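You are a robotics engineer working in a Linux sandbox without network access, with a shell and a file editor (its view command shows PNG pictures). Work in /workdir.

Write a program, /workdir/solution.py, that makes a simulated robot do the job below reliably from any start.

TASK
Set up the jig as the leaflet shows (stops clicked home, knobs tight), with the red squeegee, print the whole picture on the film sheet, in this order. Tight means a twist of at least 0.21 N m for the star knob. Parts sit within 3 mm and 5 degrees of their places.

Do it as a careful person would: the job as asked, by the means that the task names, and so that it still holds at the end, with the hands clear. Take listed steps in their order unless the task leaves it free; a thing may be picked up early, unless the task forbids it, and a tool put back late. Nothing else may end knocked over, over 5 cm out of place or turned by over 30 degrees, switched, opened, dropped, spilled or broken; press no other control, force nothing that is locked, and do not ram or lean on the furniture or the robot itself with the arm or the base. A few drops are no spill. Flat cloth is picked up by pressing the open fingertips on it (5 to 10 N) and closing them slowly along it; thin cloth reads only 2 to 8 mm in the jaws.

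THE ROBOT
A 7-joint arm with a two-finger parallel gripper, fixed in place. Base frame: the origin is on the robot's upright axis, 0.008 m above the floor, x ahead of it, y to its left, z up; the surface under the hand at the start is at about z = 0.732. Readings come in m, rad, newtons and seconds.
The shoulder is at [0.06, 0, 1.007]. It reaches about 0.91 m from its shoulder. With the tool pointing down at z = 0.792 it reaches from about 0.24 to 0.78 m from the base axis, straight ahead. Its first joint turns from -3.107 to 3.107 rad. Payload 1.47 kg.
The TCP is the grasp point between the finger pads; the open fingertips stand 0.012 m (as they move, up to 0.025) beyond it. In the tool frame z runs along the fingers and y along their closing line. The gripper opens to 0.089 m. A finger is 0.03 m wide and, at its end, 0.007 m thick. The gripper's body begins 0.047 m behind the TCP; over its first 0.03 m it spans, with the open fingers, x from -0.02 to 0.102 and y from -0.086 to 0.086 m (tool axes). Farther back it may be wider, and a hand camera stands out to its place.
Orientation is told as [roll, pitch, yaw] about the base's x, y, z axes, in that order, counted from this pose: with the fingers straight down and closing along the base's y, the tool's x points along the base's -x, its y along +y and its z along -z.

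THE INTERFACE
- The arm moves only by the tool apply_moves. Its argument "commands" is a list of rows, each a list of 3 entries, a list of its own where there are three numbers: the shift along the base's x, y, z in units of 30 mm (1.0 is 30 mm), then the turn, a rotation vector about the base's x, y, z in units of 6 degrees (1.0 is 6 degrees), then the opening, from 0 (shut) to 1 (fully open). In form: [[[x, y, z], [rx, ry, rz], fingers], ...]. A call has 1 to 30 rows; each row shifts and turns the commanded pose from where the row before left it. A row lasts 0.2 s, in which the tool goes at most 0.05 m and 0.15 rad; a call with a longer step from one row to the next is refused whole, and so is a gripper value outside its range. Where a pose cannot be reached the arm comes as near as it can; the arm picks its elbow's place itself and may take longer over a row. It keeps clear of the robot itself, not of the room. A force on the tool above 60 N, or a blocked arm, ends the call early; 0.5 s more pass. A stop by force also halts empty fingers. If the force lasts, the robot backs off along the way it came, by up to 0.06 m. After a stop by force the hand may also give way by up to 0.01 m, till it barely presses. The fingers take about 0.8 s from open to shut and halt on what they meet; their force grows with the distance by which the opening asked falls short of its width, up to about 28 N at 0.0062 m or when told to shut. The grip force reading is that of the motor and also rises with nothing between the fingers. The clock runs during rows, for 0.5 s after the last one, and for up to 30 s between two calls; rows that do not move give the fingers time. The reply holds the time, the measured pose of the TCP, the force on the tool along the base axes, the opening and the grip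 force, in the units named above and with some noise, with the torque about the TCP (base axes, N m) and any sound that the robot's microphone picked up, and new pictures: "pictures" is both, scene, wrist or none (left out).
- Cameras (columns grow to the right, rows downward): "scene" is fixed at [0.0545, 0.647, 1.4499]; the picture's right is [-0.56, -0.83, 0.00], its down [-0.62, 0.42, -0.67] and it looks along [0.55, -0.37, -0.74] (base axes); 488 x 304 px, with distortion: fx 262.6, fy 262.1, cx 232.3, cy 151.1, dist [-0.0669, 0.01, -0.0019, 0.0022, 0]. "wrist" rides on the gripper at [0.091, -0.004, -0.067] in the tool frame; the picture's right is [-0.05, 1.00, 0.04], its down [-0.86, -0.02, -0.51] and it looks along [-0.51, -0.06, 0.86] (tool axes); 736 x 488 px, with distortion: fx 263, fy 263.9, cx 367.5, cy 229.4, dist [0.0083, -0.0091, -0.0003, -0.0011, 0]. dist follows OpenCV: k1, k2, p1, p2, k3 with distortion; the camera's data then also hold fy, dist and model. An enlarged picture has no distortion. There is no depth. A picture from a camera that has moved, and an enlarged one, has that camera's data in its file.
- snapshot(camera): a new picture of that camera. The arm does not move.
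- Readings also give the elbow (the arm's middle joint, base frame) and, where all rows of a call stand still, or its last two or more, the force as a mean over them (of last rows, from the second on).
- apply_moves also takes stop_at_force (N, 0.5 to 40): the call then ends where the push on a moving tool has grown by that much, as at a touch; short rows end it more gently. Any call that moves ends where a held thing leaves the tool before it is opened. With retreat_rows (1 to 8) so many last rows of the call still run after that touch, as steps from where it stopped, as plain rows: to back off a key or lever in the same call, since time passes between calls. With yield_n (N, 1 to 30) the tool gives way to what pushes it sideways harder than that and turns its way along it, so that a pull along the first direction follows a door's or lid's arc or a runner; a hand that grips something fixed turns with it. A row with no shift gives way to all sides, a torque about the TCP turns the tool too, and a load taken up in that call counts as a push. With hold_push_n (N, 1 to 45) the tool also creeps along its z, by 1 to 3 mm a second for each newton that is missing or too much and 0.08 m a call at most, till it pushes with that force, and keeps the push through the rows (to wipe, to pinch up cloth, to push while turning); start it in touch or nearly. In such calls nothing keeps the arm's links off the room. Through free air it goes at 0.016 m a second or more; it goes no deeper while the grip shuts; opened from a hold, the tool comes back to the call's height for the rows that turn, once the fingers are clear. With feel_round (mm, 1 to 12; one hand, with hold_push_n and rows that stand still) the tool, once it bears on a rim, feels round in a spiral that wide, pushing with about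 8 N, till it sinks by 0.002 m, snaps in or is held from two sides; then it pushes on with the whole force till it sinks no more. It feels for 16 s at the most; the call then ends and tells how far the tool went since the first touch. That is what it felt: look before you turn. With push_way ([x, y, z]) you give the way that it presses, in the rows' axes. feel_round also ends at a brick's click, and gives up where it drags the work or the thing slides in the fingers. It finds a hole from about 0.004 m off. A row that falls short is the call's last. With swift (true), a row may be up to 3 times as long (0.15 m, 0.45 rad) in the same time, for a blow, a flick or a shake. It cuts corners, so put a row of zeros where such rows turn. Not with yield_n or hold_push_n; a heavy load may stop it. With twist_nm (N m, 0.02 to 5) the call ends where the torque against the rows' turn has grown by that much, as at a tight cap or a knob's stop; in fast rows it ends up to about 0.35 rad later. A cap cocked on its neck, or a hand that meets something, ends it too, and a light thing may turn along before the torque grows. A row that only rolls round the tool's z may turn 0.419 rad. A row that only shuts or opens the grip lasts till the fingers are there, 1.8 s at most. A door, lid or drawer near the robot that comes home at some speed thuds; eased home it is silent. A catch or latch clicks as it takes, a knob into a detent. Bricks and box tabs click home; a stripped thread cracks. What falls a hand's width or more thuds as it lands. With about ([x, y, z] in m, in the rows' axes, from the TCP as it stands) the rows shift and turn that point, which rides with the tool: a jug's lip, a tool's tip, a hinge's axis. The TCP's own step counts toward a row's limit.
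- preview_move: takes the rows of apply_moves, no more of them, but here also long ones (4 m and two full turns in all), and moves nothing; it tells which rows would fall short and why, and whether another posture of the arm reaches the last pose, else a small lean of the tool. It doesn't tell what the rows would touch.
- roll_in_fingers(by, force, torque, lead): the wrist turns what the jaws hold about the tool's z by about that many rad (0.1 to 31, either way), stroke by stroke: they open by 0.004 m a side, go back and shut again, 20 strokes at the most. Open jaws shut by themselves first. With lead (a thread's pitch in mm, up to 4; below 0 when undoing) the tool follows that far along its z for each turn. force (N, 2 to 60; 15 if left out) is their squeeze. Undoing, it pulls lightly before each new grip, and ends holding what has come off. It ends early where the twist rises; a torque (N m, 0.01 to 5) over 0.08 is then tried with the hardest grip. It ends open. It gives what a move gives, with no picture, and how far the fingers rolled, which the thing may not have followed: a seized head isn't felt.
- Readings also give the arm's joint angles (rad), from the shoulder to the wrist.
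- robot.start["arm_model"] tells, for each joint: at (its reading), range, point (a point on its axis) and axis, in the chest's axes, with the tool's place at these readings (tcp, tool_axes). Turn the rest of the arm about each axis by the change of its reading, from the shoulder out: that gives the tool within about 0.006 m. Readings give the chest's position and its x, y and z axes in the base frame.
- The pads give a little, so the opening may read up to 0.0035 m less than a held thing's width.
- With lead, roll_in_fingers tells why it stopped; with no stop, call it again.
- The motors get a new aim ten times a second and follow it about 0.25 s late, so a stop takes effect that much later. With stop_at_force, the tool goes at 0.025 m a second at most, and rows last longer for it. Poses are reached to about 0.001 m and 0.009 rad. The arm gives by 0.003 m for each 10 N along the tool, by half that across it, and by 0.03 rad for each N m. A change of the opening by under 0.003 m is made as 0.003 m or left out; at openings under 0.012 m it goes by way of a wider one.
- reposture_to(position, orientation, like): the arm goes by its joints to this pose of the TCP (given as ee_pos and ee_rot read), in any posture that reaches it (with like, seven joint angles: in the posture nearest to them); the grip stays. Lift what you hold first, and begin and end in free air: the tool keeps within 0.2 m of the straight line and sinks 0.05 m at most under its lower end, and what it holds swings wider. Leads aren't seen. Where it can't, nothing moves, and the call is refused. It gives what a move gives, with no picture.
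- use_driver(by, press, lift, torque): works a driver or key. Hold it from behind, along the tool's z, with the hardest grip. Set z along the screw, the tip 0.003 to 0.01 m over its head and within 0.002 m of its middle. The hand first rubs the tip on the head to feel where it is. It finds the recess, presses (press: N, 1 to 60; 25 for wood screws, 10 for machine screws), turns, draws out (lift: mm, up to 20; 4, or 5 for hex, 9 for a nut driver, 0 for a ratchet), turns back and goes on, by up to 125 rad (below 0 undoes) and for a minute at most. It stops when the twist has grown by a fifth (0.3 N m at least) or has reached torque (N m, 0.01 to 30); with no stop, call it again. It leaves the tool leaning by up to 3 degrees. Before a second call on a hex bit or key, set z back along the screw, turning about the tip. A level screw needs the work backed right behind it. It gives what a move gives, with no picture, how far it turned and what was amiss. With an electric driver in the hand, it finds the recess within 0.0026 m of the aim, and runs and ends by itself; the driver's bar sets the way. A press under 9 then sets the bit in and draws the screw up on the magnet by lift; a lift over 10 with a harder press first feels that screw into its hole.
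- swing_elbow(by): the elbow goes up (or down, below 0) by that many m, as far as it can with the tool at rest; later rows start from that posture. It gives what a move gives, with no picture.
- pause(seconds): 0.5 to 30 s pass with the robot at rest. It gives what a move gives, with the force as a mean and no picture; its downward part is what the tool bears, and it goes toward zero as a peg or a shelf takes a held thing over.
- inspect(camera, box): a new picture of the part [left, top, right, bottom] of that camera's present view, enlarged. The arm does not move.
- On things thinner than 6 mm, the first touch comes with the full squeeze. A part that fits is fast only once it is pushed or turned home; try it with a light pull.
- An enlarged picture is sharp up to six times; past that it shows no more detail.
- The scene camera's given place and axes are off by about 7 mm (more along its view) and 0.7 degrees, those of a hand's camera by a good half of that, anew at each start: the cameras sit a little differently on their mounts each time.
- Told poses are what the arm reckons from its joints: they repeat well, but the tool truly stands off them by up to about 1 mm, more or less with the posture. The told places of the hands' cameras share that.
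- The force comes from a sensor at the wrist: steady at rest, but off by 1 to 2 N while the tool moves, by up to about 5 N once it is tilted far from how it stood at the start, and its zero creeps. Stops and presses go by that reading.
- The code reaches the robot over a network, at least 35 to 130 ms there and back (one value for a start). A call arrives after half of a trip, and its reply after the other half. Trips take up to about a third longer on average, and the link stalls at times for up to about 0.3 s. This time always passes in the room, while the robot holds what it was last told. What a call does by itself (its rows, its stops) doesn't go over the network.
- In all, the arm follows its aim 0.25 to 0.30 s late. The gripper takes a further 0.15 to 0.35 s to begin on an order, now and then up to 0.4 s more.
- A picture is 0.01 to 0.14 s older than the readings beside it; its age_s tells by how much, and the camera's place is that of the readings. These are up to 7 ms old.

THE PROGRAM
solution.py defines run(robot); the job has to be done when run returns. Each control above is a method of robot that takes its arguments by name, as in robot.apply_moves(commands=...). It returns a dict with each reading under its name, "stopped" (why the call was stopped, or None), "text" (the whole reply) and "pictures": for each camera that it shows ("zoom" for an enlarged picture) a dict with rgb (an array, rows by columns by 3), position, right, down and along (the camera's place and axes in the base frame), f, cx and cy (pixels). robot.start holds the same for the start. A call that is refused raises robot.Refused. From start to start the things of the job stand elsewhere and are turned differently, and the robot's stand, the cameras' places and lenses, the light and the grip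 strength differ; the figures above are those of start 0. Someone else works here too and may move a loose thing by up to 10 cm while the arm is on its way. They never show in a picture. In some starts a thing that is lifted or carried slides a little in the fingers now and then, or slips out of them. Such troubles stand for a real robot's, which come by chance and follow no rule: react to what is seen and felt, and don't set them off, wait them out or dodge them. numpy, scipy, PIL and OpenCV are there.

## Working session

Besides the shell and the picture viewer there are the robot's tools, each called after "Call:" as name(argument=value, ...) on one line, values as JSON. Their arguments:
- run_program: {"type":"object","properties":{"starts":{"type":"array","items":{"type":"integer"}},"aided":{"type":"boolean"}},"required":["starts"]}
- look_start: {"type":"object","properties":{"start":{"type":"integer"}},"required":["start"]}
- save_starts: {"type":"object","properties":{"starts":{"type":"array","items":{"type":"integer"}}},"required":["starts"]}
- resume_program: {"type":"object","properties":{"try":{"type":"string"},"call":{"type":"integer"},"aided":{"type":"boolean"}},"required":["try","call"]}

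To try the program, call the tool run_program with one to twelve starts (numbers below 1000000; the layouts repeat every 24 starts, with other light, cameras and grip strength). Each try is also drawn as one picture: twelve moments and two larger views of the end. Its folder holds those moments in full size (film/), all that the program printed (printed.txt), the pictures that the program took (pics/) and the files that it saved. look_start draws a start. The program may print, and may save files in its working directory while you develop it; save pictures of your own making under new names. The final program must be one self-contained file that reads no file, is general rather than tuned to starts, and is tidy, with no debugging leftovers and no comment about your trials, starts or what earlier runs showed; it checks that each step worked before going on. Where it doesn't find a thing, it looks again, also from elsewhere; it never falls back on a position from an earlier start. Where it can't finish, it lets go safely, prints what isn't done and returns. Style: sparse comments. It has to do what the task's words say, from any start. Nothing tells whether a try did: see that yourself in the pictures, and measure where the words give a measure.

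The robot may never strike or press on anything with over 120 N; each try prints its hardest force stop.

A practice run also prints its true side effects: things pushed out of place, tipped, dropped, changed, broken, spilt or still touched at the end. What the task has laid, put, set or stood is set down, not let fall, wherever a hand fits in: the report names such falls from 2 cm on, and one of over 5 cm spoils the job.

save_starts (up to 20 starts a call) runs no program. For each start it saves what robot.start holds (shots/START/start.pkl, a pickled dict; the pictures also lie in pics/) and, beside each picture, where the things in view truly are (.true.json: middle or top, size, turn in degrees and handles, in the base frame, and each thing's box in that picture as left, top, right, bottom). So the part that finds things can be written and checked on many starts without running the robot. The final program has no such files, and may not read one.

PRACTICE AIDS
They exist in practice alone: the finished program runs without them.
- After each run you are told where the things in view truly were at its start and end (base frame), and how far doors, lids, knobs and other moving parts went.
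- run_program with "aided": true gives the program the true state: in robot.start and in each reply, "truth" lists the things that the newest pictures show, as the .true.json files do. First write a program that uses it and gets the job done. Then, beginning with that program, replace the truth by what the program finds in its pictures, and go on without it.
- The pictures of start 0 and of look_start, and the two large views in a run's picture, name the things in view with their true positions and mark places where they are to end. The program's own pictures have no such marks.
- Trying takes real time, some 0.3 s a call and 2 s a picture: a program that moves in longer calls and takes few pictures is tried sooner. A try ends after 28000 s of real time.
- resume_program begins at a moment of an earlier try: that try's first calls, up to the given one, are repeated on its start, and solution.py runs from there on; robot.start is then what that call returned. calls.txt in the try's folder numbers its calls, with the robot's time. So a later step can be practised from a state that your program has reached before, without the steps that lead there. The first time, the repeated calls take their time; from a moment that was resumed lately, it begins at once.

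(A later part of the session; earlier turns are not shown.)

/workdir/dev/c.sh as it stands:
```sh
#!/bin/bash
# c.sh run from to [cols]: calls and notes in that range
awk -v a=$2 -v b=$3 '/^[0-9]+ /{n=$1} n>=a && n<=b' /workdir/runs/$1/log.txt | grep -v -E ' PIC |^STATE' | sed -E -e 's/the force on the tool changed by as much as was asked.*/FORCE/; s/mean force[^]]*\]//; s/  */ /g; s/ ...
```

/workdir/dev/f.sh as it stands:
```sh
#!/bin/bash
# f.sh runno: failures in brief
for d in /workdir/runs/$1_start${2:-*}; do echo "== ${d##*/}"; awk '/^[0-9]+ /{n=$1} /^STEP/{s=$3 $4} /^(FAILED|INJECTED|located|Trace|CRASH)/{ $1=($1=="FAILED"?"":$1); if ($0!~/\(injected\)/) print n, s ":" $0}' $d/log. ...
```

Call:
run_program(starts=[97,99,100,101,106,107], aided=true)

```text
start 97: the program ran to its end; ended at 1528 s after 532 calls; force stops 0; side effects: none; picture: runs/046_start97/film.png
truly, at the start (base frame, m): teal printing screen middle [0.556, 0.544, 0.762], turned -3.0 degrees; brass spacer middle [0.552, -0.195, 0.763], turned -121.0 degrees; brass spacer middle [0.482, -0.368, 0.763], turned -81.0 degrees; brass spacer middle [0.685, -0.064, 0.763], turned 177.0 degrees; brass spacer middle [0.52, -0.097, 0.763], turned 80.0 degrees; clamp bar middle [0.782, -0.122, 0.754], turned -176.0 degrees; clamp bar middle [0.681, -0.347, 0.754], turned 75.0 degrees; register stop middle [0.447, -0.116, 0.758], turned -34.0 degrees; register stop middle [0.63, -0.118, 0.758], turned 166.0 degrees; register stop middle [0.589, -0.128, 0.758], turned 38.0 degrees; star knob middle [0.626, -0.406, 0.763], turned 105.0 degrees; star knob middle [0.454, -0.181, 0.763], turned -128.0 degrees; star knob middle [0.614, -0.192, 0.763], turned 169.0 degrees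; star knob middle [0.679, -0.154, 0.763], turned -23.0 degrees; red squeegee middle [0.734, -0.168, 0.807], turned -88.0 degrees; film sheet middle [0.569, 0.126, 0.768], its own corners [[0.456, 0.206, 0.768], [0.463, 0.036, 0.768], [0.683, 0.045, 0.768], [0.676, 0.215, 0.768]], 100% lying open
truly, at the end (base frame, m): teal printing screen middle [0.578, 0.127, 0.782], turned -88.0 degrees; clamp bar middle [0.572, 0.253, 0.799], turned 92.0 degrees; clamp bar middle [0.583, -0.002, 0.799], turned 92.0 degrees; register stop middle [0.728, 0.192, 0.778], turned 123.0 degrees; register stop middle [0.733, 0.072, 0.778], turned 98.0 degrees; star knob middle [0.497, -0.004, 0.817], turned 113.0 degrees; star knob middle [0.657, 0.256, 0.817], turned -116.0 degrees; star knob middle [0.667, 0.002, 0.817], turned -118.0 degrees; star knob middle [0.487, 0.25, 0.817], turned -150.0 degrees; red squeegee middle [0.734, -0.168, 0.807], turned -87.0 degrees; film sheet middle [0.569, 0.126, 0.768], its own corners [[0.456, 0.206, 0.768], [0.463, 0.036, 0.768], [0.683, 0.045, 0.768], [0.676, 0.215, 0.768]], 100% lying open; leaflet middle [0.947, 0.172, 0.879], turned -78.0 degrees
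The jig is set up and the picture is printed.

start 99: the program ran to its end; ended at 1760 s after 647 calls; force stops 0; side effects: none; picture: runs/046_start99/film.png
truly, at the start (base frame, m): teal printing screen middle [0.118, 0.649, 0.749], turned 120.0 degrees; brass spacer middle [0.534, 0.103, 0.75], turned -16.0 degrees; brass spacer middle [0.409, 0.151, 0.75], turned 72.0 degrees; brass spacer middle [0.434, 0.076, 0.75], turned -125.0 degrees; brass spacer middle [0.567, 0.258, 0.75], turned -38.0 degrees; clamp bar middle [0.592, 0.046, 0.741], turned -50.0 degrees; clamp bar middle [0.726, 0.01, 0.741], turned 128.0 degrees; register stop middle [0.58, 0.289, 0.744], turned -95.0 degrees; register stop middle [0.72, 0.317, 0.744], turned 57.0 degrees; register stop middle [0.557, 0.422, 0.744], turned 68.0 degrees; star knob middle [0.52, 0.321, 0.749], turned -103.0 degrees; star knob middle [0.739, 0.189, 0.749], turned 104.0 degrees; star knob middle [0.406, 0.203, 0.749], turned 123.0 degrees; star knob middle [0.476, 0.175, 0.749], turned 2.0 degrees; red squeegee middle [0.645, 0.285, 0.793], turned -45.0 degrees; film sheet middle [0.324, 0.387, 0.754], its own corners [[0.186, 0.368, 0.754], [0.308, 0.248, 0.754], [0.462, 0.405, 0.754], [0.341, 0.525, 0.754]], 100% lying open
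truly, at the end (base frame, m): teal printing screen middle [0.33, 0.392, 0.769], turned -44.0 degrees; clamp bar middle [0.239, 0.481, 0.785], turned -45.0 degrees; clamp bar middle [0.42, 0.303, 0.785], turned 136.0 degrees; register stop middle [0.395, 0.544, 0.765], turned 10.0 degrees; register stop middle [0.48, 0.46, 0.765], turned 157.0 degrees; star knob middle [0.18, 0.421, 0.803], turned 170.0 degrees; star knob middle [0.361, 0.243, 0.803], turned 42.0 degrees; star knob middle [0.299, 0.542, 0.803], turned 77.0 degrees; star knob middle [0.48, 0.364, 0.803], turned 42.0 degrees; red squeegee middle [0.646, 0.286, 0.793], turned -45.0 degrees; film sheet middle [0.324, 0.387, 0.754], its own corners [[0.186, 0.368, 0.754], [0.308, 0.248, 0.754], [0.462, 0.405, 0.754], [0.341, 0.525, 0.754]], 100% lying open; leaflet middle [0.617, 0.643, 0.859], turned -49.0 degrees
The jig is set up and the picture is printed.

start 100: the program ran to its end; ended at 1573 s after 549 calls; force stops 0; side effects: none; picture: runs/046_start100/film.png
truly, at the start (base frame, m): teal printing screen middle [0.072, 0.71, 0.746], turned -69.0 degrees; brass spacer middle [0.403, 0.147, 0.747], turned 42.0 degrees; brass spacer middle [0.592, 0.461, 0.747], turned -28.0 degrees; brass spacer middle [0.717, 0.233, 0.747], turned 23.0 degrees; brass spacer middle [0.702, 0.382, 0.747], turned -81.0 degrees; clamp bar middle [0.548, 0.184, 0.738], turned -63.0 degrees; clamp bar middle [0.728, 0.146, 0.738], turned -52.0 degrees; register stop middle [0.536, 0.257, 0.741], turned -28.0 degrees; register stop middle [0.605, 0.096, 0.741], turned 102.0 degrees; register stop middle [0.427, 0.308, 0.741], turned 66.0 degrees; star knob middle [0.672, 0.423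, 0.746], turned -54.0 degrees; star knob middle [0.652, 0.16, 0.746], turned 128.0 degrees; star knob middle [0.524, 0.38, 0.746], turned -56.0 degrees; star knob middle [0.501, 0.318, 0.746], turned -162.0 degrees; red squeegee middle [0.639, 0.358, 0.79], turned -40.0 degrees; film sheet middle [0.311, 0.435, 0.752], its own corners [[0.175, 0.406, 0.751], [0.305, 0.296, 0.752], [0.447, 0.464, 0.751], [0.317, 0.574, 0.752]], 100% lying open
truly, at the end (base frame, m): teal printing screen middle [0.316, 0.442, 0.766], turned -40.0 degrees; clamp bar middle [0.22, 0.524, 0.783], turned -41.0 degrees; clamp bar middle [0.413, 0.36, 0.783], turned -40.0 degrees; register stop middle [0.37, 0.597, 0.762], turned -69.0 degrees; register stop middle [0.461, 0.52, 0.762], turned -43.0 degrees; star knob middle [0.468, 0.424, 0.8], turned -12.0 degrees; star knob middle [0.358, 0.294, 0.8], turned 165.0 degrees; star knob middle [0.164, 0.458, 0.8], turned -72.0 degrees; star knob middle [0.274, 0.588, 0.8], turned -171.0 degrees; red squeegee middle [0.64, 0.358, 0.79], turned -40.0 degrees; film sheet middle [0.311, 0.435, 0.752], its own corners [[0.175, 0.406, 0.751], [0.305, 0.296, 0.752], [0.447, 0.464, 0.751], [0.317, 0.574, 0.752]], 100% lying open; leaflet middle [0.595, 0.711, 0.87], turned -47.0 degrees
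The jig is set up and the picture is printed.

start 101: the program ran to its end; ended at 1783 s after 613 calls; force stops 0; side effects: none; picture: runs/046_start101/film.png
truly, at the start (base frame, m): teal printing screen middle [0.013, 0.747, 0.744], turned -132.0 degrees; brass spacer middle [0.467, 0.151, 0.745], turned -30.0 degrees; brass spacer middle [0.608, 0.007, 0.745], turned -100.0 degrees; brass spacer middle [0.546, 0.431, 0.745], turned 141.0 degrees; brass spacer middle [0.401, 0.213, 0.745], turned -116.0 degrees; clamp bar middle [0.565, 0.182, 0.736], turned -45.0 degrees; clamp bar middle [0.659, 0.163, 0.736], turned -51.0 degrees; register stop middle [0.44, 0.299, 0.74], turned 124.0 degrees; register stop middle [0.355, 0.209, 0.74], turned 160.0 degrees; register stop middle [0.662, 0.397, 0.74], turned 58.0 degrees; star knob middle [0.355, 0.168, 0.745], turned -136.0 degrees; star knob middle [0.469, 0.264, 0.745], turned -88.0 degrees; star knob middle [0.407, 0.273, 0.745], turned 37.0 degrees; star knob middle [0.523, 0.316, 0.745], turned -132.0 degrees; red squeegee middle [0.63, 0.351, 0.789], turned -39.0 degrees; film sheet middle [0.301, 0.423, 0.75], its own corners [[0.166, 0.392, 0.75], [0.297, 0.284, 0.75], [0.437, 0.454, 0.75], [0.305, 0.562, 0.75]], 100% lying open
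truly, at the end (base frame, m): teal printing screen middle [0.306, 0.43, 0.764], turned -39.0 degrees; clamp bar middle [0.208, 0.51, 0.781], turned -40.0 degrees; clamp bar middle [0.405, 0.349, 0.781], turned -40.0 degrees; register stop middle [0.357, 0.586, 0.76], turned -164.0 degrees; register stop middle [0.45, 0.51, 0.76], turned -39.0 degrees; star knob middle [0.351, 0.283, 0.799], turned 76.0 degrees; star knob middle [0.458, 0.414, 0.799], turned -70.0 degrees; star knob middle [0.262, 0.575, 0.799], turned 111.0 degrees; star knob middle [0.154, 0.444, 0.799], turned -163.0 degrees; red squeegee middle [0.631, 0.352, 0.789], turned -39.0 degrees; film sheet middle [0.301, 0.423, 0.75], its own corners [[0.166, 0.392, 0.75], [0.297, 0.284, 0.75], [0.437, 0.454, 0.75], [0.305, 0.562, 0.75]], 100% lying open; leaflet middle [0.562, 0.654, 0.862], turned -41.0 degrees
The jig is set up and the picture is printed.

start 106: the program ran to its end; ended at 1585 s after 561 calls; force stops 0; side effects: none; picture: runs/046_start106/film.png
truly, at the start (base frame, m): teal printing screen middle [0.176, 0.786, 0.752], turned -94.0 degrees; brass spacer middle [0.56, -0.04, 0.753], turned 33.0 degrees; brass spacer middle [0.402, 0.156, 0.753], turned 39.0 degrees; brass spacer middle [0.763, 0.23, 0.753], turned -173.0 degrees; brass spacer middle [0.683, 0.308, 0.753], turned 11.0 degrees; clamp bar middle [0.518, 0.102, 0.744], turned -62.0 degrees; clamp bar middle [0.668, -0.018, 0.744], turned 162.0 degrees; register stop middle [0.752, 0.283, 0.748], turned 99.0 degrees; register stop middle [0.509, 0.271, 0.748], turned -32.0 degrees; register stop middle [0.645, 0.19, 0.748], turned -31.0 degrees; star knob middle [0.484, -0.011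, 0.753], turned -75.0 degrees; star knob middle [0.47, 0.168, 0.753], turned 25.0 degrees; star knob middle [0.455, 0.241, 0.753], turned 2.0 degrees; star knob middle [0.572, 0.448, 0.753], turned 173.0 degrees; red squeegee middle [0.636, 0.273, 0.797], turned -51.0 degrees; film sheet middle [0.33, 0.412, 0.758], its own corners [[0.191, 0.41, 0.758], [0.297, 0.277, 0.758], [0.469, 0.415, 0.758], [0.363, 0.547, 0.758]], 100% lying open
truly, at the end (base frame, m): teal printing screen middle [0.336, 0.418, 0.772], turned -51.0 degrees; clamp bar middle [0.257, 0.517, 0.789], turned -51.0 degrees; clamp bar middle [0.415, 0.319, 0.789], turned 128.0 degrees; register stop middle [0.493, 0.466, 0.769], turned 164.0 degrees; register stop middle [0.418, 0.56, 0.769], turned -55.0 degrees; star knob middle [0.349, 0.265, 0.807], turned -22.0 degrees; star knob middle [0.482, 0.371, 0.807], turned 36.0 degrees; star knob middle [0.323, 0.57, 0.807], turned 10.0 degrees; star knob middle [0.19, 0.464, 0.807], turned 128.0 degrees; red squeegee middle [0.637, 0.274, 0.797], turned -51.0 degrees; film sheet middle [0.33, 0.412, 0.758], its own corners [[0.191, 0.41, 0.758], [0.297, 0.277, 0.758], [0.469, 0.415, 0.758], [0.363, 0.547, 0.758]], 100% lying open; leaflet middle [0.654, 0.601, 0.878], turned -58.0 degrees
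The jig is set up and the picture is printed.

start 107: the program ran to its end; ended at 1574 s after 537 calls; force stops 0; side effects: none; picture: runs/046_start107/film.png
truly, at the start (base frame, m): teal printing screen middle [0.11, 0.667, 0.749], turned -19.0 degrees; brass spacer middle [0.534, 0.305, 0.75], turned 65.0 degrees; brass spacer middle [0.468, 0.176, 0.75], turned -88.0 degrees; brass spacer middle [0.453, 0.228, 0.75], turned 90.0 degrees; brass spacer middle [0.427, 0.044, 0.75], turned -89.0 degrees; clamp bar middle [0.57, 0.074, 0.741], turned -32.0 degrees; clamp bar middle [0.622, 0.02, 0.741], turned -40.0 degrees; register stop middle [0.677, -0.009, 0.745], turned 95.0 degrees; register stop middle [0.495, 0.455, 0.745], turned -59.0 degrees; register stop middle [0.34, 0.131, 0.745], turned -114.0 degrees; star knob middle [0.492, 0.107, 0.75], turned 4.0 degrees; star knob middle [0.395, 0.11, 0.75], turned 22.0 degrees; star knob middle [0.626, 0.37, 0.75], turned -4.0 degrees; star knob middle [0.492, 0.508, 0.75], turned 145.0 degrees; red squeegee middle [0.625, 0.281, 0.794], turned -44.0 degrees; film sheet middle [0.303, 0.379, 0.755], its own corners [[0.165, 0.358, 0.755], [0.288, 0.24, 0.755], [0.44, 0.399, 0.755], [0.318, 0.517, 0.755]], 100% lying open
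truly, at the end (base frame, m): teal printing screen middle [0.308, 0.385, 0.769], turned -44.0 degrees; clamp bar middle [0.217, 0.473, 0.786], turned -44.0 degrees; clamp bar middle [0.4, 0.297, 0.786], turned -44.0 degrees; register stop middle [0.371, 0.537, 0.765], turned 163.0 degrees; register stop middle [0.458, 0.454, 0.765], turned -13.0 degrees; star knob middle [0.459, 0.358, 0.804], turned 41.0 degrees; star knob middle [0.276, 0.534, 0.804], turned 47.0 degrees; star knob middle [0.341, 0.235, 0.804], turned -71.0 degrees; star knob middle [0.158, 0.411, 0.804], turned 132.0 degrees; red squeegee middle [0.625, 0.281, 0.794], turned -44.0 degrees; film sheet middle [0.303, 0.379, 0.755], its own corners [[0.165, 0.358, 0.755], [0.288, 0.24, 0.755], [0.44, 0.399, 0.755], [0.318, 0.517, 0.755]], 100% lying open
The jig is set up and the picture is printed.
```

```bash
cd /workdir && dev/f.sh 046
```

```text
== 046_start100

== 046_start101
60 stop1: the fingers missed the stop
== 046_start106

== 046_start107
247 spacer3: the spacer is not where it was
== 046_start97

== 046_start99
236 screen: the screen does not lie flat | 308 spacer2: SLIP
```

View /workdir/runs/046_start106/film.png

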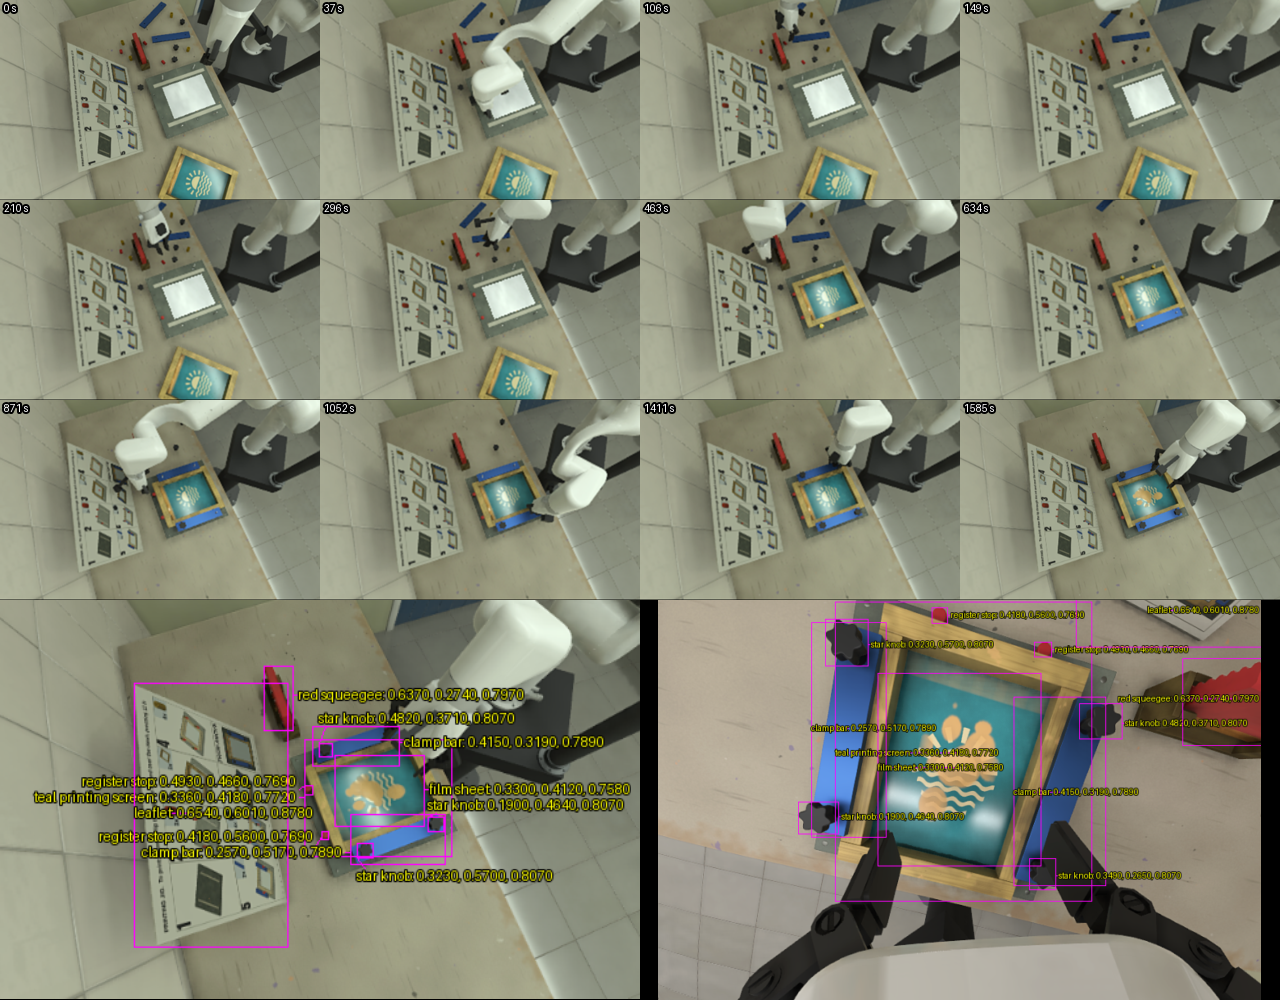

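```bash
cd /workdir && dev/c.sh 046_start99 215 262 190; echo; dev/c.sh 046_start101 50 64 190
```

```text
215 403s rise n5 p [-0.7 121.6 104.] F [0.4 0.4 0.1] w0.0 g23.1 
STEP 4 screen
216 406s put_screen/find/look_down/hover/travel/glide reposture_to p [-6.9 299.2 175.7] F [0.9 0.2 0.9] w0.0 g22.6
217 408s put_screen/find/look_down/hover/travel/jaws n1 p [-7.3 300. 175.6] F [0.9 0.2 1.1] w88.8 g0.0 
218 409s put_screen/find/look_down/hover/travel/climb n2 p [-7.2 299.9 175.6] F [1. 0.3 1.2] w88.8 g0.1
fit screen 1.0 1.0 [-0. -0. 0.] 0.0 T jig [-0.2 -0.4 0.5] tilt 0
221 416s put_screen/take/travel/glide reposture_to p [57.8 431.4 52.5] F [0.8 -0. 0.9] w88.8 g0.2
222 418s put_screen/take/travel/jaws n1 p [57.4 431.6 52.1] F [0.7 0.3 0.3] w39.7 g0.0 
223 419s put_screen/take/travel/climb n2 p [57.4 431.6 52.1] F [0.8 0.1 0.3] w39.7 g0.1
fit screen 0.99 0.5 [0. 0.3 0.] 0.0 T jig [-0.4 -0.5 0.5] tilt 0
225 422s put_screen/take n9 stop_at=6 p [57.4 431.3 14.] F [0.4 0.4 0.6] w39.7 g0.1
226 423s put_screen/take/jaws n1 p [57.4 431.3 14.1] F [0.6 0.7 0.5] w24.8 g27.3 
227 427s put_screen/carry/travel/climb n6 p [58. 431.6 118.6] F [0.6 0.7 -2.4] w24.8 g28.0
228 429s put_screen/carry/travel/glide/glide reposture_to p [118.2 140.6 125.8] F [-0.5 1.3 -2.7] w25.3 g27.6
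229 430s put_screen/carry/travel/glide/glide reposture_to p [1.7 -105.9 119.2] F [-0.1 -0.1 -3.1] w25.3 g28.1
230 432s put_screen/carry/travel/climb n2 p [3. -104.5 98.2] F [-0.1 0.4 -2.8] w25.3 g27.8
fit screen 0.86 0.5 [-1.4 -1. -14.1] 0.02 T tool [-0.3 0.6 -2.8] tilt 2
slid 0.0133 T tool [1.6 0.3 11.3] tilt 2
232 434s put_screen/carry/travel/climb n2 p [2.8 -105. 113.] F [-0.3 0.1 -2.9] w25.3 g27.8
233 434s put_screen/carry/travel/glide reposture_to p [3.7 -104.7 113.6] F [-0.1 0. -2.7] w25.3 g27.5
234 435s put_screen/carry/travel/climb n2 p [3.5 -104.9 111.5] F [-0.1 0.3 -2.8] w25.3 g28.1
fit screen 0.85 0.5 [-1.3 -0.2 -2.1] 0.01 T tool [-0.2 1.5 -3.1] tilt 2
slid 0.0012 T tool [-0.8 0.7 -0.8] tilt 2
236 440s put_screen/press n19 stop_at=7 p [3.8 -105. 41.7] F [-0.4 -0.1 -1.4] w24.8 g27.9 stopped in row 19: FORCE
screen down -0.0061
FAILED mount the screen does not lie flat
239 442s jaws n1 p [4.1 -104.9 41.9] F [-0.5 -0.1 -0.4] w24.8 g28.1 
240 443s rise n6 p [3.6 -105.3 101.9] F [0. 0.1 -2.8] w24.8 g27.3 
241 446s set_down/carry/travel/climb n3 p [4.1 -105.1 132.1] F [-0.2 0.4 -3.1] w25.3 g28.2
242 448s set_down/carry/travel/glide/glide reposture_to p [121.5 137.7 140.8] F [-0.6 0.2 -2.8] w25.3 g27.6
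243 450s set_down/carry/travel/glide/glide reposture_to p [57.4 433.1 131.5] F [-0.1 0.7 -3.1] w25.3 g28.2
244 452s set_down/carry/travel/climb n3 p [56. 431.2 86.7] F [0. 0.6 -3.] w25.3 g28.1
fit screen 0.87 0.5 [2. 0.3 -2.9] 0.01 T tool [0.3 1.7 -3.7] tilt 2
slid 0.0036 T tool [-0.9 1. -0.4] tilt 2
246 457s set_down/press n23 stop_at=4 p [55.9 430.7 22.1] F [-0.1 0.8 -1.1] w24.8 g27.8 stopped in row 23: FORCE
247 459s set_down/release/jaws n1 p [56.9 432.1 22.6] F [0.4 0.4 0.3] w33.6 g0.1 
248 461s set_down/release/rise n6 p [56.4 431.4 67.1] F [0.2 0.8 0.4] w33.6 g0.1 
249 464s sits/hover/travel/glide/glide reposture_to p [81.1 215.1 177.3] F [0.2 0.5 0.6] w33.6 g0.0
250 466s sits/hover/travel/glide/glide reposture_to p [-51.8 -7. 177.1] F [0.6 0.5 0.5] w33.6 g0.0
251 467s sits/hover/travel/jaws n1 p [-52.1 -6.9 176.1] F [0.7 0.7 0.7] w88.8 g0.1 
252 468s sits/hover/travel/climb n2 p [-52.1 -6.9 176.1] F [0.6 0.5 0.8] w88.8 g0.1 
sits screen 0.75 0.0070 T jig [28.1 325.8 -20.5] tilt 0
254 471s put_screen/find/look_down/hover/travel/glide reposture_to p [-7. 298.3 175.5] F [0.7 0.3 0.9] w88.8 g0.1
255 473s put_screen/find/look_down/hover/travel/climb n2 p [-7.2 299.4 175.4] F [0.8 -0.2 1.] w88.8 g0.1
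fit screen 1.0 1.0 [0.3 -0.1 0.] 0.0 T jig [-0.6 0.3 0.5] tilt 0
258 480s put_screen/take/travel/glide reposture_to p [57.2 429.9 52.2] F [0.1 0.5 0.3] w88.8 g0.0
259 482s put_screen/take/travel/jaws n1 p [57.4 429.7 52.5] F [0.4 0.4 0.6] w38.7 g0.0 
260 483s put_screen/take/travel/climb n2 p [57.4 429.7 52.5] F [0.1 0.4 0.6] w38.7 g0.1
fit screen 0.99 0.5 [0.2 0.2 0.] 0.0 T jig [-0.8 0.3 0.5] tilt 0
262 486s put_screen/take n9 stop_at=6 p [57.4 429.8 14.7] F [0.1 0.4 1.] w38.7 g0.1

50 98s mount/put_round/find/look_down/hover/travel/climb n2 p [143.3 -352.2 109.9] F [0.2 0.1 0.5] w88.7 g0.1 
fit stop 0.98 z 0.0 [0.4 -0. 0.] T jig [0.4 0.6 0.3] tilt 90
53 132s mount/put_round/make_room/take/travel/climb n2 p [143.7 -352. 126.1] F [-0.2 0.2 0.5] w88.7 g0.0
54 138s mount/put_round/make_room/take/travel/glide reposture_to p [185.4 -292. 125.1] F [-0.4 -0. 0.2] w88.7 g0.0
55 139s mount/put_round/make_room/take/travel/jaws n1 p [185.4 -292. 125.1] F [-0.3 0.1 0.2] w32.8 g0.1 
56 141s mount/put_round/make_room/take/travel/climb n4 p [192.5 -293.9 50.1] F [-0.5 0.3 0.1] w32.8 g0.2
fit stop 0.0 0.0 [0. 0. 0.] 0.0 T jig [40. -38. 0.3] tilt 88
58 143s mount/put_round/make_room/take n9 stop_at=6 p [192.5 -293.9 11.9] F [-0.4 0.3 0.3] w32.8 g0.0
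59 145s mount/put_round/make_room/take/jaws n1 p [192.5 -293.9 11.9] F [-0.3 0.2 0.2] w0.0 g22.3 
60 146s mount/put_round/make_room/take/jaws n1 p [192.5 -293.9 11.9] F [-0.3 0.4 0.3] w32.8 g0.1 
FAILED fit_stop the fingers missed the stop
63 147s jaws n1 p [192.5 -293.9 11.9] F [-0.3 0.4 0.3] w32.8 g0.0 
64 149s rise n6 p [192.5 -294.1 72.3] F [-0.4 0.2 0.2] w32.8 g0.1 
```

```bash
cd /workdir && cat src/f_see.py src/g_bench.py
```

```text
def ramp(x, low, high):
    return np.clip((x - low) / (high - low), 0, 1).astype(np.float32)


def tint(view, kind):
    """How much each pixel has the colour of this kind of thing: 0 like the table, about 1 or more on such a thing."""
    tone = np.log((cv2.GaussianBlur(view.rgb, (0, 0), 0.5 + view.f[0] / 2000) + 4) / (view.table + 4))
    red, yellow, dark = tone[..., 0] - tone[..., 1], tone[..., 1] - tone[..., 2], -tone.mean(2)
    if kind in ("stop", "squeegee"):
        value = (red - 0.7 * np.maximum(yellow, 0) - 0.1) / (0.45 if kind == "stop" else 0.32)
    elif kind == "spacer":
        value = (yellow - 0.8 * np.maximum(red - 0.25, 0) - 0.1) / 0.38
    elif kind == "bar":
        value = (np.minimum(-yellow - 0.3 * red, -1.3 * yellow) - 0.15) / 0.4
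    elif kind == "screen":
        value = np.minimum((-red - 0.4 * np.maximum(yellow, 0) + 0.2) / 0.5, 1)
    else:
        value = (dark - 1.5 * np.maximum(yellow, -0.15) - 3 * np.maximum(np.abs(red + 0.03) - 0.08, 0) - 0.1) / 0.6
    return np.clip(value, 0, 3).astype(np.float32)


def flat_move(pose, x):
    return Pose(pose.p + vec(x[0], x[1], 0), rz(x[2]) @ pose.R)


def slide(hold, change):
    """A pose in the tool frame, after as much of the change as the pads allow."""
    return Pose(change.p * (1, 0, 1), turn(turn_of(change.R) * (0, 1, 0))) * hold


def rocking_move(pose, x):
    return flat_move(pose, x) * Pose(R=turn([0, x[3], 0]))


def free_move(pose, x):
    return Pose(pose.p + x[:3], turn(x[3:6]) @ pose.R)


ANYHOW = {"move": free_move, "spread": (0.1, 0.1, 0.1, 1, 1, 1)}


class Shot:
    """A view as it shows one kind of thing: how much each pixel has its colour, and which pixels count."""

    def __init__(self, view, kind, valid=None):
        self.view, self.kind, self.tint = view, kind, tint(view, kind)
        self.image = np.minimum(self.tint, 1)
        self.valid = view.clear > 0 if valid is None else valid

    def only(self, pixels):
        shot = copy.copy(self)
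        shot.valid = self.valid & pixels
        return shot

    def counts(self, pixels):
        return self.view.shows(pixels) & (self.view.sample(self.valid.view(np.uint8), pixels, cv2.INTER_NEAREST) > 0)

    def cover(self, thing, hidden=False):
        """The share of the thing that is in plain view, and how much of that has its colour."""
        mask = thing.mask(self.view)
        whole = self.view.shows(self.view.project(thing.pose(thing.corners))).mean()
        shown = mask & self.valid & np.logical_not(hidden)
        return min(whole, shown.sum() / max(mask.sum(), 1)), float(self.image[shown].mean()) if shown.any() else 0.0

    def depth(self, thing):
        """How deep the colour is where the thing is palest."""
        inside = self.tint[thing.mask(self.view) & self.valid]
        return float(np.percentile(np.r_[inside[inside > 0.5], 1], 35))

    def edges(self, thing, span, least):
        """Points of the thing's outline, the edges found for them, their normals; and how many there should be."""
        view = self.view
        points, normals = thing.mesh_border(view) if thing.kind == "screen" else thing.outline(view)
        if len(points) < 20:
            return (points[:0], normals[:0], normals[:0]), 20
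        pixels = view.project(thing.pose(points))
        found, strength = view.find_edges(pixels, normals, span, self.tint, self.depth(thing))
        shown = self.counts(pixels)
        good = shown & (strength > 0.02)
        return (points[good], found[good], normals[good]), max(shown.sum(), least * len(shown))

    def align(self, things, reach):
        """Shifts each guess by up to so many mm to where edges run most along its outline. Returns how well they do."""
        def fading(patch, faint):
            fade = np.dstack([-ndimage.gaussian_filter(patch, 0.7, order) for order in ((0, 1), (1, 0))])
            return fade / np.maximum(np.linalg.norm(fade, axis=2, keepdims=True), faint)

        view, scores = self.view, []
        middle, scale = view.project(things[0].pose.p), view.scale(things[0].pose.p) * MM
        grid, shifts = np.mgrid[-40:41, -40:41].T, np.mgrid[-reach:reach + 1, -reach:reach + 1].T.reshape(-1, 1, 2)
        tint, light = (view.sample(image, middle + scale * grid) for image in (self.tint, view.light))
        rim = ramp(ndimage.maximum_filter(tint, 3), 0.2, 0.6)[..., None]
        field = np.dstack([fading(tint, 0.07), rim * fading(np.log(light), 0.05), self.counts(middle + scale * grid)])
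        for thing in things:
            points, normals = thing.outline(view, 80)
            at = view.sample(field, (view.project(thing.pose(points)) - middle) / scale + 40 + shifts)
            agree = np.maximum(np.sum(at[..., :2] * normals, 2), np.abs(np.sum(at[..., 2:4] * normals, 2))) ** 8
            score = np.sum(agree * at[..., 4], 1) / np.maximum(at[..., 4].sum(1), 0.75 * len(points))
            thing.pose = Pose(view.on_level(middle + scale * shifts[score.argmax(), 0], thing.pose.p[2]), thing.pose.R)
            scores.append(score.max())
        return np.array(scores)


def fit_outline(shots, thing, reaches, move=flat_move, spread=(0.015, 0.015, 3), least=0.28):
    """Moves the thing till its outline lies on the edges in the shots. Returns the share of the outline that does."""
    def misses(x):
        pose = move(start, x)
        return np.concatenate([np.sum((shot.view.project(pose(points)) - found) * normals, 1) + np.tanh(x[-1])
                               for shot, (points, found, normals) in zip(shots, edges)] + [x / (*spread, 0.4)])

    if move is flat_move and thing.kind in ("stop", "spacer") and not thing.lying:
        spread = (*spread[:2], 1e-6)
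    start, x = thing.pose, np.zeros(len(spread) + 1)
    for reach in reaches:
        span = max(2.0, reach * shots[0].view.scale(start.p))
        edges, counts = zip(*(shot.edges(thing, span, least) for shot in shots))
        if sum(len(points) for points, _, _ in edges) < 15:
            return 0.0
        x = robust_fit(misses, x, 0.3 + 0.12 * span, len(x))
        thing.pose = move(start, x)
    depths = np.concatenate([shot.view.pose.local(thing.pose(points))[:, 2] for shot, (points, _, _) in zip(shots, edges)])
    slack = np.maximum(1.0, (0.6 if thing.kind in ROUND else 0.9) * MM * shots[0].view.f[0] / np.maximum(depths, 0.04))
    return np.sum(np.abs(misses(x)[:-len(x)]) < slack) / sum(counts)


def wrong_way(view, pose):
    """How unlike the rest of the screen's frame the place of the rail at the ink's end looks."""
    def tone(xs, ys):
        plan, valid = view.plan(pose * Pose([0, 0, 0.0125]), np.linspace(*xs, 20), np.linspace(*ys, 20))
        return [np.log(np.median(plan[valid], 0) + 4)] if valid.mean() > 0.25 else []

    wood, rail = tone((-0.1, 0.1), (0.096, 0.11)) + tone((-0.1, 0.1), (-0.11, -0.096)), tone((0.128, 0.14), (-0.1, 0.1))
    if not wood or not rail:
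        return np.nan
    off = rail[0] - np.mean(wood, 0)
    return 0.25 * abs(off.mean()) + norm(np.diff(off))


def fit_screen(shots, mesh, **freedom):
    """The teal mesh gives the screen's pose but for a half turn; the frame reaches farther at the ink's end."""
    fits = [Thing("screen", mesh * Pose(R=rz(flip)) * Pose([-np.mean(MESH[0]), 0, 0])) for flip in (0, np.pi)]
    for fit in fits:
        fit.quality = fit_outline(shots, fit, (0.02, 0.008, 0.003, 0.002), least=0.6, **freedom)
    doubt = np.nansum([wrong_way(shot.view, fits[0].pose) - wrong_way(shot.view, fits[1].pose) for shot in shots])
    screen = fits[int(doubt > 0)]
    screen.way_known = abs(doubt) > 0.05
    return screen


def blade_colour(shots, pose):
    """How amber the place of the blade looks, if the squeegee lies so."""
    points = pose(list(itertools.product([0], np.linspace(-0.07, 0.07, 15), (-0.036, -0.04, -0.044))))
    return np.mean([shot.view.sample(tint(shot.view, "spacer"), shot.view.project(points)) for shot in shots])


def fit_fallen(shots, middle, yaw):
    """Fits of a large thing that lies anyhow, with the middle and the length of its coloured part roughly as given."""
    kind = shots[0].kind
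    if kind == "screen":
        return [fit_screen(shots, Pose(middle, rz(yaw + k * np.pi / 2)), **ANYHOW) for k in range(2)]
    own = Pose() if kind == "bar" else Pose([0, 0, -0.0135], rz(np.pi / 2))
    fits = [Thing(kind, Pose(middle, rz(yaw) @ turn([roll, 0, 0])) * own) for roll in (0, 0.7, -0.7, np.pi / 2)]
    for fit in fits:
        fit.quality = fit_outline(shots, fit, (0.02, 0.008, 0.003, 0.002), **ANYHOW)
    fit = max(fits, key=lambda fit: fit.quality)
    ways = fit.pose, fit.pose * own.inv() * Pose(R=TOOL_DOWN) * own
    fit.pose = max(ways, key=lambda pose: pose.R[2, 2] if kind == "bar" else blade_colour(shots, pose) + pose.R[2, 2] ** 3)
    return [fit]


def rests(kind):
    """The axes that a round part may rest in: standing, and all others."""
    if kind != "knob":
        return [np.eye(3)], [rz(k * np.pi / 9) @ ON_SIDE for k in range(9)]
    standing = [rz(k * np.pi / 15) for k in range(5)]
    lying = [rz(k * np.pi / 9) @ turn([0, tilt, 0]) @ rz(np.pi / 6) for k in range(18) for tilt in (1.17, np.pi / 2)]
    return standing, [axes @ TOOL_DOWN for axes in standing] + lying


def fit_round(shot, pixel, ground, on_pin=False):
    """The round part that best explains the patch of colour at this pixel."""
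    fits = []
    for ways, weight in zip(rests(shot.kind), (1,) if on_pin else (0.9, 1) if shot.kind == "stop" else (1, 0.9)):
        guesses = [Thing(shot.kind, Pose(R=axes)) for axes in ways]
        for guess in guesses:
            guess.pose.p = shot.view.on_level(pixel, ground + guess.rest_height)
        for k in np.argsort(-shot.align(guesses, 12))[:2]:
            thing = guesses[k]
            edges = fit_outline([shot], thing, (0.002, 0.001)) * shot.align([thing], 0)[0]
            shown, colour = shot.cover(thing)
            thing.quality = weight * np.sqrt(edges) * min(1, colour / 0.7) * min(1, shown / 0.7)
            fits.append(thing)
        if max(t.quality for t in fits) > 0.8:
            break
    return max(fits, key=lambda t: t.quality)


def patches(plan, radius):
    """Middles of the patches in a plan that stand out from most of what is around them, the plainest first."""
    inner, fine = (cv2.GaussianBlur(plan.astype(np.float32), (0, 0), k * radius) for k in (0.5, 0.2))
    ring = [np.roll(fine, np.round((radius + 5) * level(k * np.pi / 6)[:2]).astype(int), (0, 1)) for k in range(12)]
    lead = inner - np.sort(ring, 0)[5:9].mean(0)
    peaks = (lead == ndimage.maximum_filter(lead, int(2 * radius))) & (lead > 0.3) & (inner > 0.5)
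    return np.argwhere(peaks)[np.argsort(-lead[peaks])]
PARTS = {"screen": 1, "bar": 2, "stop": 3, "spacer": 4, "knob": 4}
BENCH = (-0.215, 0.46), (-0.74, 0.70)


class Bench:
    """What is known to be on the table."""

    def __init__(self, jig, shoulder):
        self.top = jig.raised(-PLATE_HEIGHT)
        self.things = [Thing("jig", jig), Thing("wall", self.top), Thing("column", Pose(shoulder))]
        self.colours = {}

    def all(self, *kinds):
        return [t for t in self.things if t.kind in kinds]

    def loose(self, kind):
        return [t for t in self.all(kind) if not t.fixed]

    def forget(self, *things):
        self.things = [t for t in self.things if t not in things]

    def ground(self, point, but=None):
        """The height of whatever a small part at this place would rest on."""
        z = self.top.p[2]
        for thing in self.all("jig", "screen", "bar"):
            x, y, _ = thing.pose.local(point)
            for box in BOXES[thing.kind]:
                if thing is not but and np.ptp(box[0]) > 0.01 and within(x, y, box[:2]):
                    z = max(z, thing.pose.p[2] + box[2][1])
        return z

    def bears(self, points):
        x, y, _ = self.top.local(points).T
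        return within(x, y, BENCH, -0.05).all()

    def gap(self, points, room, skip=(), most=0.03):
        """The least distance from the points to the things, less the room that each point asks for."""
        for thing in self.things:
            if thing not in skip:
                corners = thing.pose(thing.corners)
                outside = np.maximum(corners.min(0) - points, points - corners.max(0)).max(1)
                near = outside - room < most
                if near.any():
                    most = min(most, np.min(thing.distance(points[near]) - room[near]))
        return most

    def plain(self, view, kinds, grow=0.004):
        """The pixels that neither the hand nor things of these kinds take up."""
        valid = view.clear > 0
        for thing in self.all(*kinds):
            valid &= ~thing.mask(view, grow)
        return valid

    def open_to(self, view, kind):
        """The pixels where nothing stands that has a colour like this kind's."""
        alike = {"stop": ("squeegee", "holder"), "spacer": ("holder",)}.get(kind, ())
        valid = self.plain(view, ("leaflet", *alike), 0.002)
        for thing in self.all(kind):
            if thing.fixed:
                valid &= ~thing.mask(view, 0.002)
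        return valid

    def unhidden(self, view, thing, skip=()):
        """The pixels where neither the hand nor another thing is in front of this thing."""
        points, first = (thing.corners, 0.005) if thing.kind in ROUND else (thing.points(), 0.012)
        points = thing.pose(points[::len(points) // 80 + 1])
        rays = points + np.arange(first, 0.15, 0.003)[:, None, None] * unit(view.pose.p - points)
        valid = self.open_to(view, thing.kind)
        for other in self.things:
            if other not in (thing, *skip) and (thing.kind, other.kind) != ("squeegee", "holder"):
                valid &= ~other.mask(view, 0.0015, other.distances(rays.reshape(-1, 3)).min(1)[:len(other.pieces)] < 0)
        return valid

    def in_sight(self, view, thing):
        ray = thing.pose.p + np.arange(0, 0.15, 0.004)[:, None] * unit(view.pose.p - thing.pose.p)
        return all(t.distance(ray).min() > 0 for t in self.all("squeegee", "holder", "screen", "jig") if t is not thing)

    def balance(self, view):
        """Gives the view the table's colour, from itself or else from the last such picture that showed it."""
        pixels = np.stack(np.meshgrid(*[np.arange(4, n, 8) for n in view.size.astype(int)]), -1).reshape(-1, 2)
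        x, y, _ = self.top.local(view.on_level(pixels, self.top.p[2])).T
        bare = self.plain(view, set(PIECES) - {"wall", "column"})[pixels[:, 1], pixels[:, 0]] & within(x, y, BENCH, -0.06)
        enlarged = not view.dist.any()
        if bare.sum() > 300:
            self.colours[enlarged] = np.median(view.rgb[pixels[bare, 1], pixels[bare, 0]], 0)
        view.table = self.colours.get(enlarged, self.colours.get(False, np.median(view.rgb, (0, 1))))
        return view

    def plan(self, view, image, height, cell):
        xs, ys = (np.arange(*span, cell) for span in BENCH)
        plan, valid = view.plan(self.top.raised(height), xs, ys, image)
        eye = self.top.local(view.pose.p)
        steep = np.hypot(xs[:, None] - eye[0], ys - eye[1]) < 1.3 * (eye[2] - height)
        return plan * (valid & steep), xs, ys

    def find_leaflet(self, view):
        """Its eight drawings on white give its place."""
        u, v = (grid.ravel() for grid in np.meshgrid(np.arange(0.008, 0.28, 0.014), np.arange(-0.19, 0.195, 0.014)))
        darkness = {0.056: (1, 0.8, 0.35, 0.45), 0.178: (0.3, 0.45, 0.45, 1)}
        pattern = -sum(dark * within(u - row, v - column, centred(0.056, 0.072, 0)[:2])
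                       for row in darkness for column, dark in zip((-0.142, -0.047, 0.047, 0.142), darkness[row]))
        pattern[within(u, v, ((0.017, 0.103), (-0.185, -0.1)))] = -1
        light = cv2.GaussianBlur(view.light, (0, 0), view.f[0] / 80)
        slope = turn([0, -np.pi / 3, 0])

        def scores(spots, yaw, size):
            pixels = view.project(self.top(spots[:, None] + size * np.c_[u, v, 0 * u] @ (rz(yaw) @ slope).T))
            shown = view.shows(pixels) + 1e-6
            a, b = (shown * (t - np.sum(t * shown, 1, keepdims=True) / shown.sum(1, keepdims=True))
                    for t in (view.sample(light, pixels), pattern))
            return np.sum(unit(a) * unit(b), 1) * np.minimum(shown.mean(1) / 0.7, 1)

        def misfit(x):
            return (x[3] - 1.07) ** 2 - scores(vec([x[0], x[1], 0]), *x[2:])[0]

        spots = np.array(list(itertools.product(np.arange(0.2, 0.42, 0.012), np.arange(-0.25, 0.25, 0.012), [0])))
        guesses = [np.r_[spots[scores(spots, yaw, size).argmax(), :2], yaw, size]
                   for yaw in np.arange(-0.35, 0.36, 0.07) for size in (1.0, 1.07, 1.14)]
        fit = min((minimize(misfit, x, method="Nelder-Mead") for x in sorted(guesses, key=misfit)[:3]), key=lambda r: r.fun)
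        log('leaflet', fit.x, fit.fun)
        if fit.fun < -0.55:
            self.forget(*self.all("leaflet"))
            self.things.append(Thing("leaflet", self.top * Pose([*fit.x[:2], 0], rz(fit.x[2]) @ slope), size=fit.x[3]))

    def spot_screen(self, shot):
        def paint(x, y):
            return 1.5 * within(x + middle, y, MESH) - 0.5 * within(x + middle, y, MESH, 0.02)

        middle = np.mean(MESH[0])
        teal = (ramp(shot.image, 0.55, 0.85) - 0.3) * self.plain(shot.view, ("bar", "leaflet"))
        score, x, y, yaw = best_match(*self.plan(shot.view, teal, 0.01, 0.005), paint, 0.175, np.radians(np.arange(0, 180, 3)))
        if score > 0.2:
            ground = PLATE_HEIGHT + STRIP_HEIGHT if within(x, y, PLATE) else 0.0
            yield fit_screen([shot], self.top * Pose([x, y, ground + 0.0125], rz(yaw)))

    def find_squeegee(self, views):
        """Only its top shows red at that height from every side. It stands in its holder."""
        def paint(x, y):
            top = BOXES["squeegee"][0][:2]
            return 1.4 * within(x, y, top) - 0.4 * within(x, y, top, 0.012)

        shots = [Shot(view, "squeegee") for view in views]
        red, seen = 1, 0
        for shot in shots:
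            plan, xs, ys = self.plan(shot.view, shot.image + 1, 0.105, 0.003)
            red, seen = np.minimum(red, np.where(plan > 0, plan - 1, 1)), seen + (plan > 0)
        score, x, y, yaw = best_match(red * (seen >= min(2, len(views))), xs, ys, paint, 0.1, np.radians(np.arange(-90, 90, 2)))
        if score < 0.3:
            return None
        squeegee = Thing("squeegee", self.top * Pose([x, y, 0.057], rz(yaw)))
        squeegee.quality = fit_outline(shots, squeegee, (0.008, 0.004, 0.002))
        log('squeegee', score, squeegee.quality, self.top.local(squeegee.pose.p))
        self.forget(*self.all("squeegee", "holder"))
        self.things += [squeegee, Thing("holder", squeegee.pose.raised(-0.057))]
        return squeegee

    def spot_round(self, shot):
        view, kind = shot.view, shot.kind
        radius, height = ROUND[kind]
        middle = 0.6 * height
        plan, xs, ys = self.plan(view, shot.tint * shot.valid, middle, 0.002)
        for i, j in patches(plan, radius / 0.002)[:10]:
            spot = self.top([xs[i], ys[j], middle])
            pixel = view.project(spot)
            grounds = {self.ground(view.on_level(pixel, spot[2] + h)) for h in (0, PLATE_HEIGHT, 0.046)}
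            fits = [fit_round(shot, pixel, ground) for ground in grounds]
            fits = [t for t, ground in zip(fits, grounds) if abs(self.ground(t.pose.p) - ground) < 0.004]
            yield from sorted(fits, key=lambda t: -t.quality)[:1]

    def spot_bars(self, shot):
        def paint(x, y):
            return 1.5 * within(x, y, top) - 0.5 * within(x, y, top, 0.006)

        view, top = shot.view, BOXES["bar"][0][:2]
        plan, xs, ys = self.plan(view, ((shot.image - 0.5) * shot.valid).astype(np.float32), 0.009, 0.003)
        for _ in range(2):
            if (plan > 0).sum() < 300:
                return
            _, x, y, yaw = best_match(plan + 0.6 * np.maximum(plan, 0), xs, ys, paint, 0.125, np.radians(np.arange(0, 180, 3)))
            bar = Thing("bar", self.top * Pose([x, y, 0.0045], rz(yaw)))
            plain = shot.only(self.unhidden(view, bar, self.loose("bar")))
            edges = fit_outline([plain], bar, (0.008, 0.003, 0.002), least=0.5)
            bar.quality = edges * min(1, plain.cover(bar)[1] / 0.8) * min(1, shot.cover(bar)[0] / 0.8)
            yield bar
            q = (np.stack(np.meshgrid(xs, ys, [0], indexing="ij"), -1)[:, :, 0] - [x, y, 0]) @ rz(yaw)
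            plan[within(q[..., 0], q[..., 1], top, 0.003)] = -0.5

    def spot(self, shot):
        return {"bar": self.spot_bars, "screen": self.spot_screen}.get(shot.kind, self.spot_round)(shot)

    def stray_shot(self, view, kind):
        """The view without the known things that have this kind's colour."""
        alike = ("stop", "holder") if kind == "squeegee" else ("bar",)
        return Shot(view, kind, self.plain(view, ("leaflet", *alike), 0.003))

    def stray_patch(self, shot):
        """The middle and the way of the largest patch of the colour, if it is large; else None."""
        plan, xs, ys = self.plan(shot.view, shot.image * shot.valid, 0.025, 0.003)
        solid = ndimage.binary_opening(plan > 0.8)
        labels = ndimage.label(ndimage.binary_dilation(solid, iterations=8))[0] * solid
        sizes = np.bincount(labels[solid], minlength=1)
        if sizes.max() < 130:
            return None
        (i, j), (a, b), angle = cv2.minAreaRect(np.argwhere(labels == sizes.argmax()).astype(np.float32))
        return self.top([xs[0] + 0.003 * i, ys[0] + 0.003 * j, 0.025]), self.top.yaw + np.radians(angle + 90 * (b > a))

    def update(self, view):
        """Takes in the loose parts that the view shows and drops those that are gone. Returns the doubtful ones."""
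        doubtful = []
        for kind, count in PARTS.items():
            if len(self.all(kind)) - len(self.loose(kind)) == count:
                self.forget(*self.loose(kind))
                continue
            shot, seen = Shot(view, kind, self.open_to(view, kind)), []
            spotted = [t for t in self.spot(shot) if self.in_sight(view, t)]
            doubtful += [t for t in spotted if t.quality <= 0.64]
            for new in [t for t in spotted if t not in doubtful]:
                apart = {"bar": 0.03, "screen": np.inf}.get(kind, 0.014)
                same = [t for t in self.all(kind) if norm((t.pose.p - new.pose.p)[:2]) < apart]
                old = same[0] if same else new
                if not same:
                    self.things.append(new)
                    log('   new', kind, (self.top.local(new.pose.p) * 1000).round(), round(new.quality, 2), new.pose.R[2, 2].round())
                elif not old.fixed and not old.fallen:
                    if new.quality > old.quality or new.quality > 0.8 and norm(old.pose.p - new.pose.p) > 0.004:
                        self.shift(old, new)
                seen.append(old)
            for old in self.loose(kind):
                if old not in seen and self.in_sight(view, old):
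                    nearer = [t.mask(view) for t in self.all("squeegee", "holder", *ROUND) if t is not old]
                    shown, colour = shot.cover(old, np.any(nearer, 0))
                    if shown > {"bar": 0.45, "screen": 0.85}.get(kind, 0.7) and colour < (0.6 if kind == "bar" else 0.3):
                        log('   gone', kind, (self.top.local(old.pose.p) * 1000).round(), shown, colour)
                        self.forget(old)
        return doubtful

    @staticmethod
    def shift(old, new):
        """Gives a known thing its newly measured pose, keeping which way round it is."""
        axis = 0 if old.kind == "bar" else 2
        agree = old.pose.R[:, axis] @ new.pose.R[:, axis]
        old.way_known = new.way_known or old.way_known and abs(agree) > 0.9 and norm(old.pose.p - new.pose.p) < 0.014
        flip = np.diag([-1.0, -1, 1]) if old.kind == "bar" else np.diag([1.0, -1, -1])
        old.pose = Pose(new.pose.p, new.pose.R @ flip) if agree < 0 and (old.kind == "bar" or old.way_known) else new.pose
        old.quality = new.quality
```

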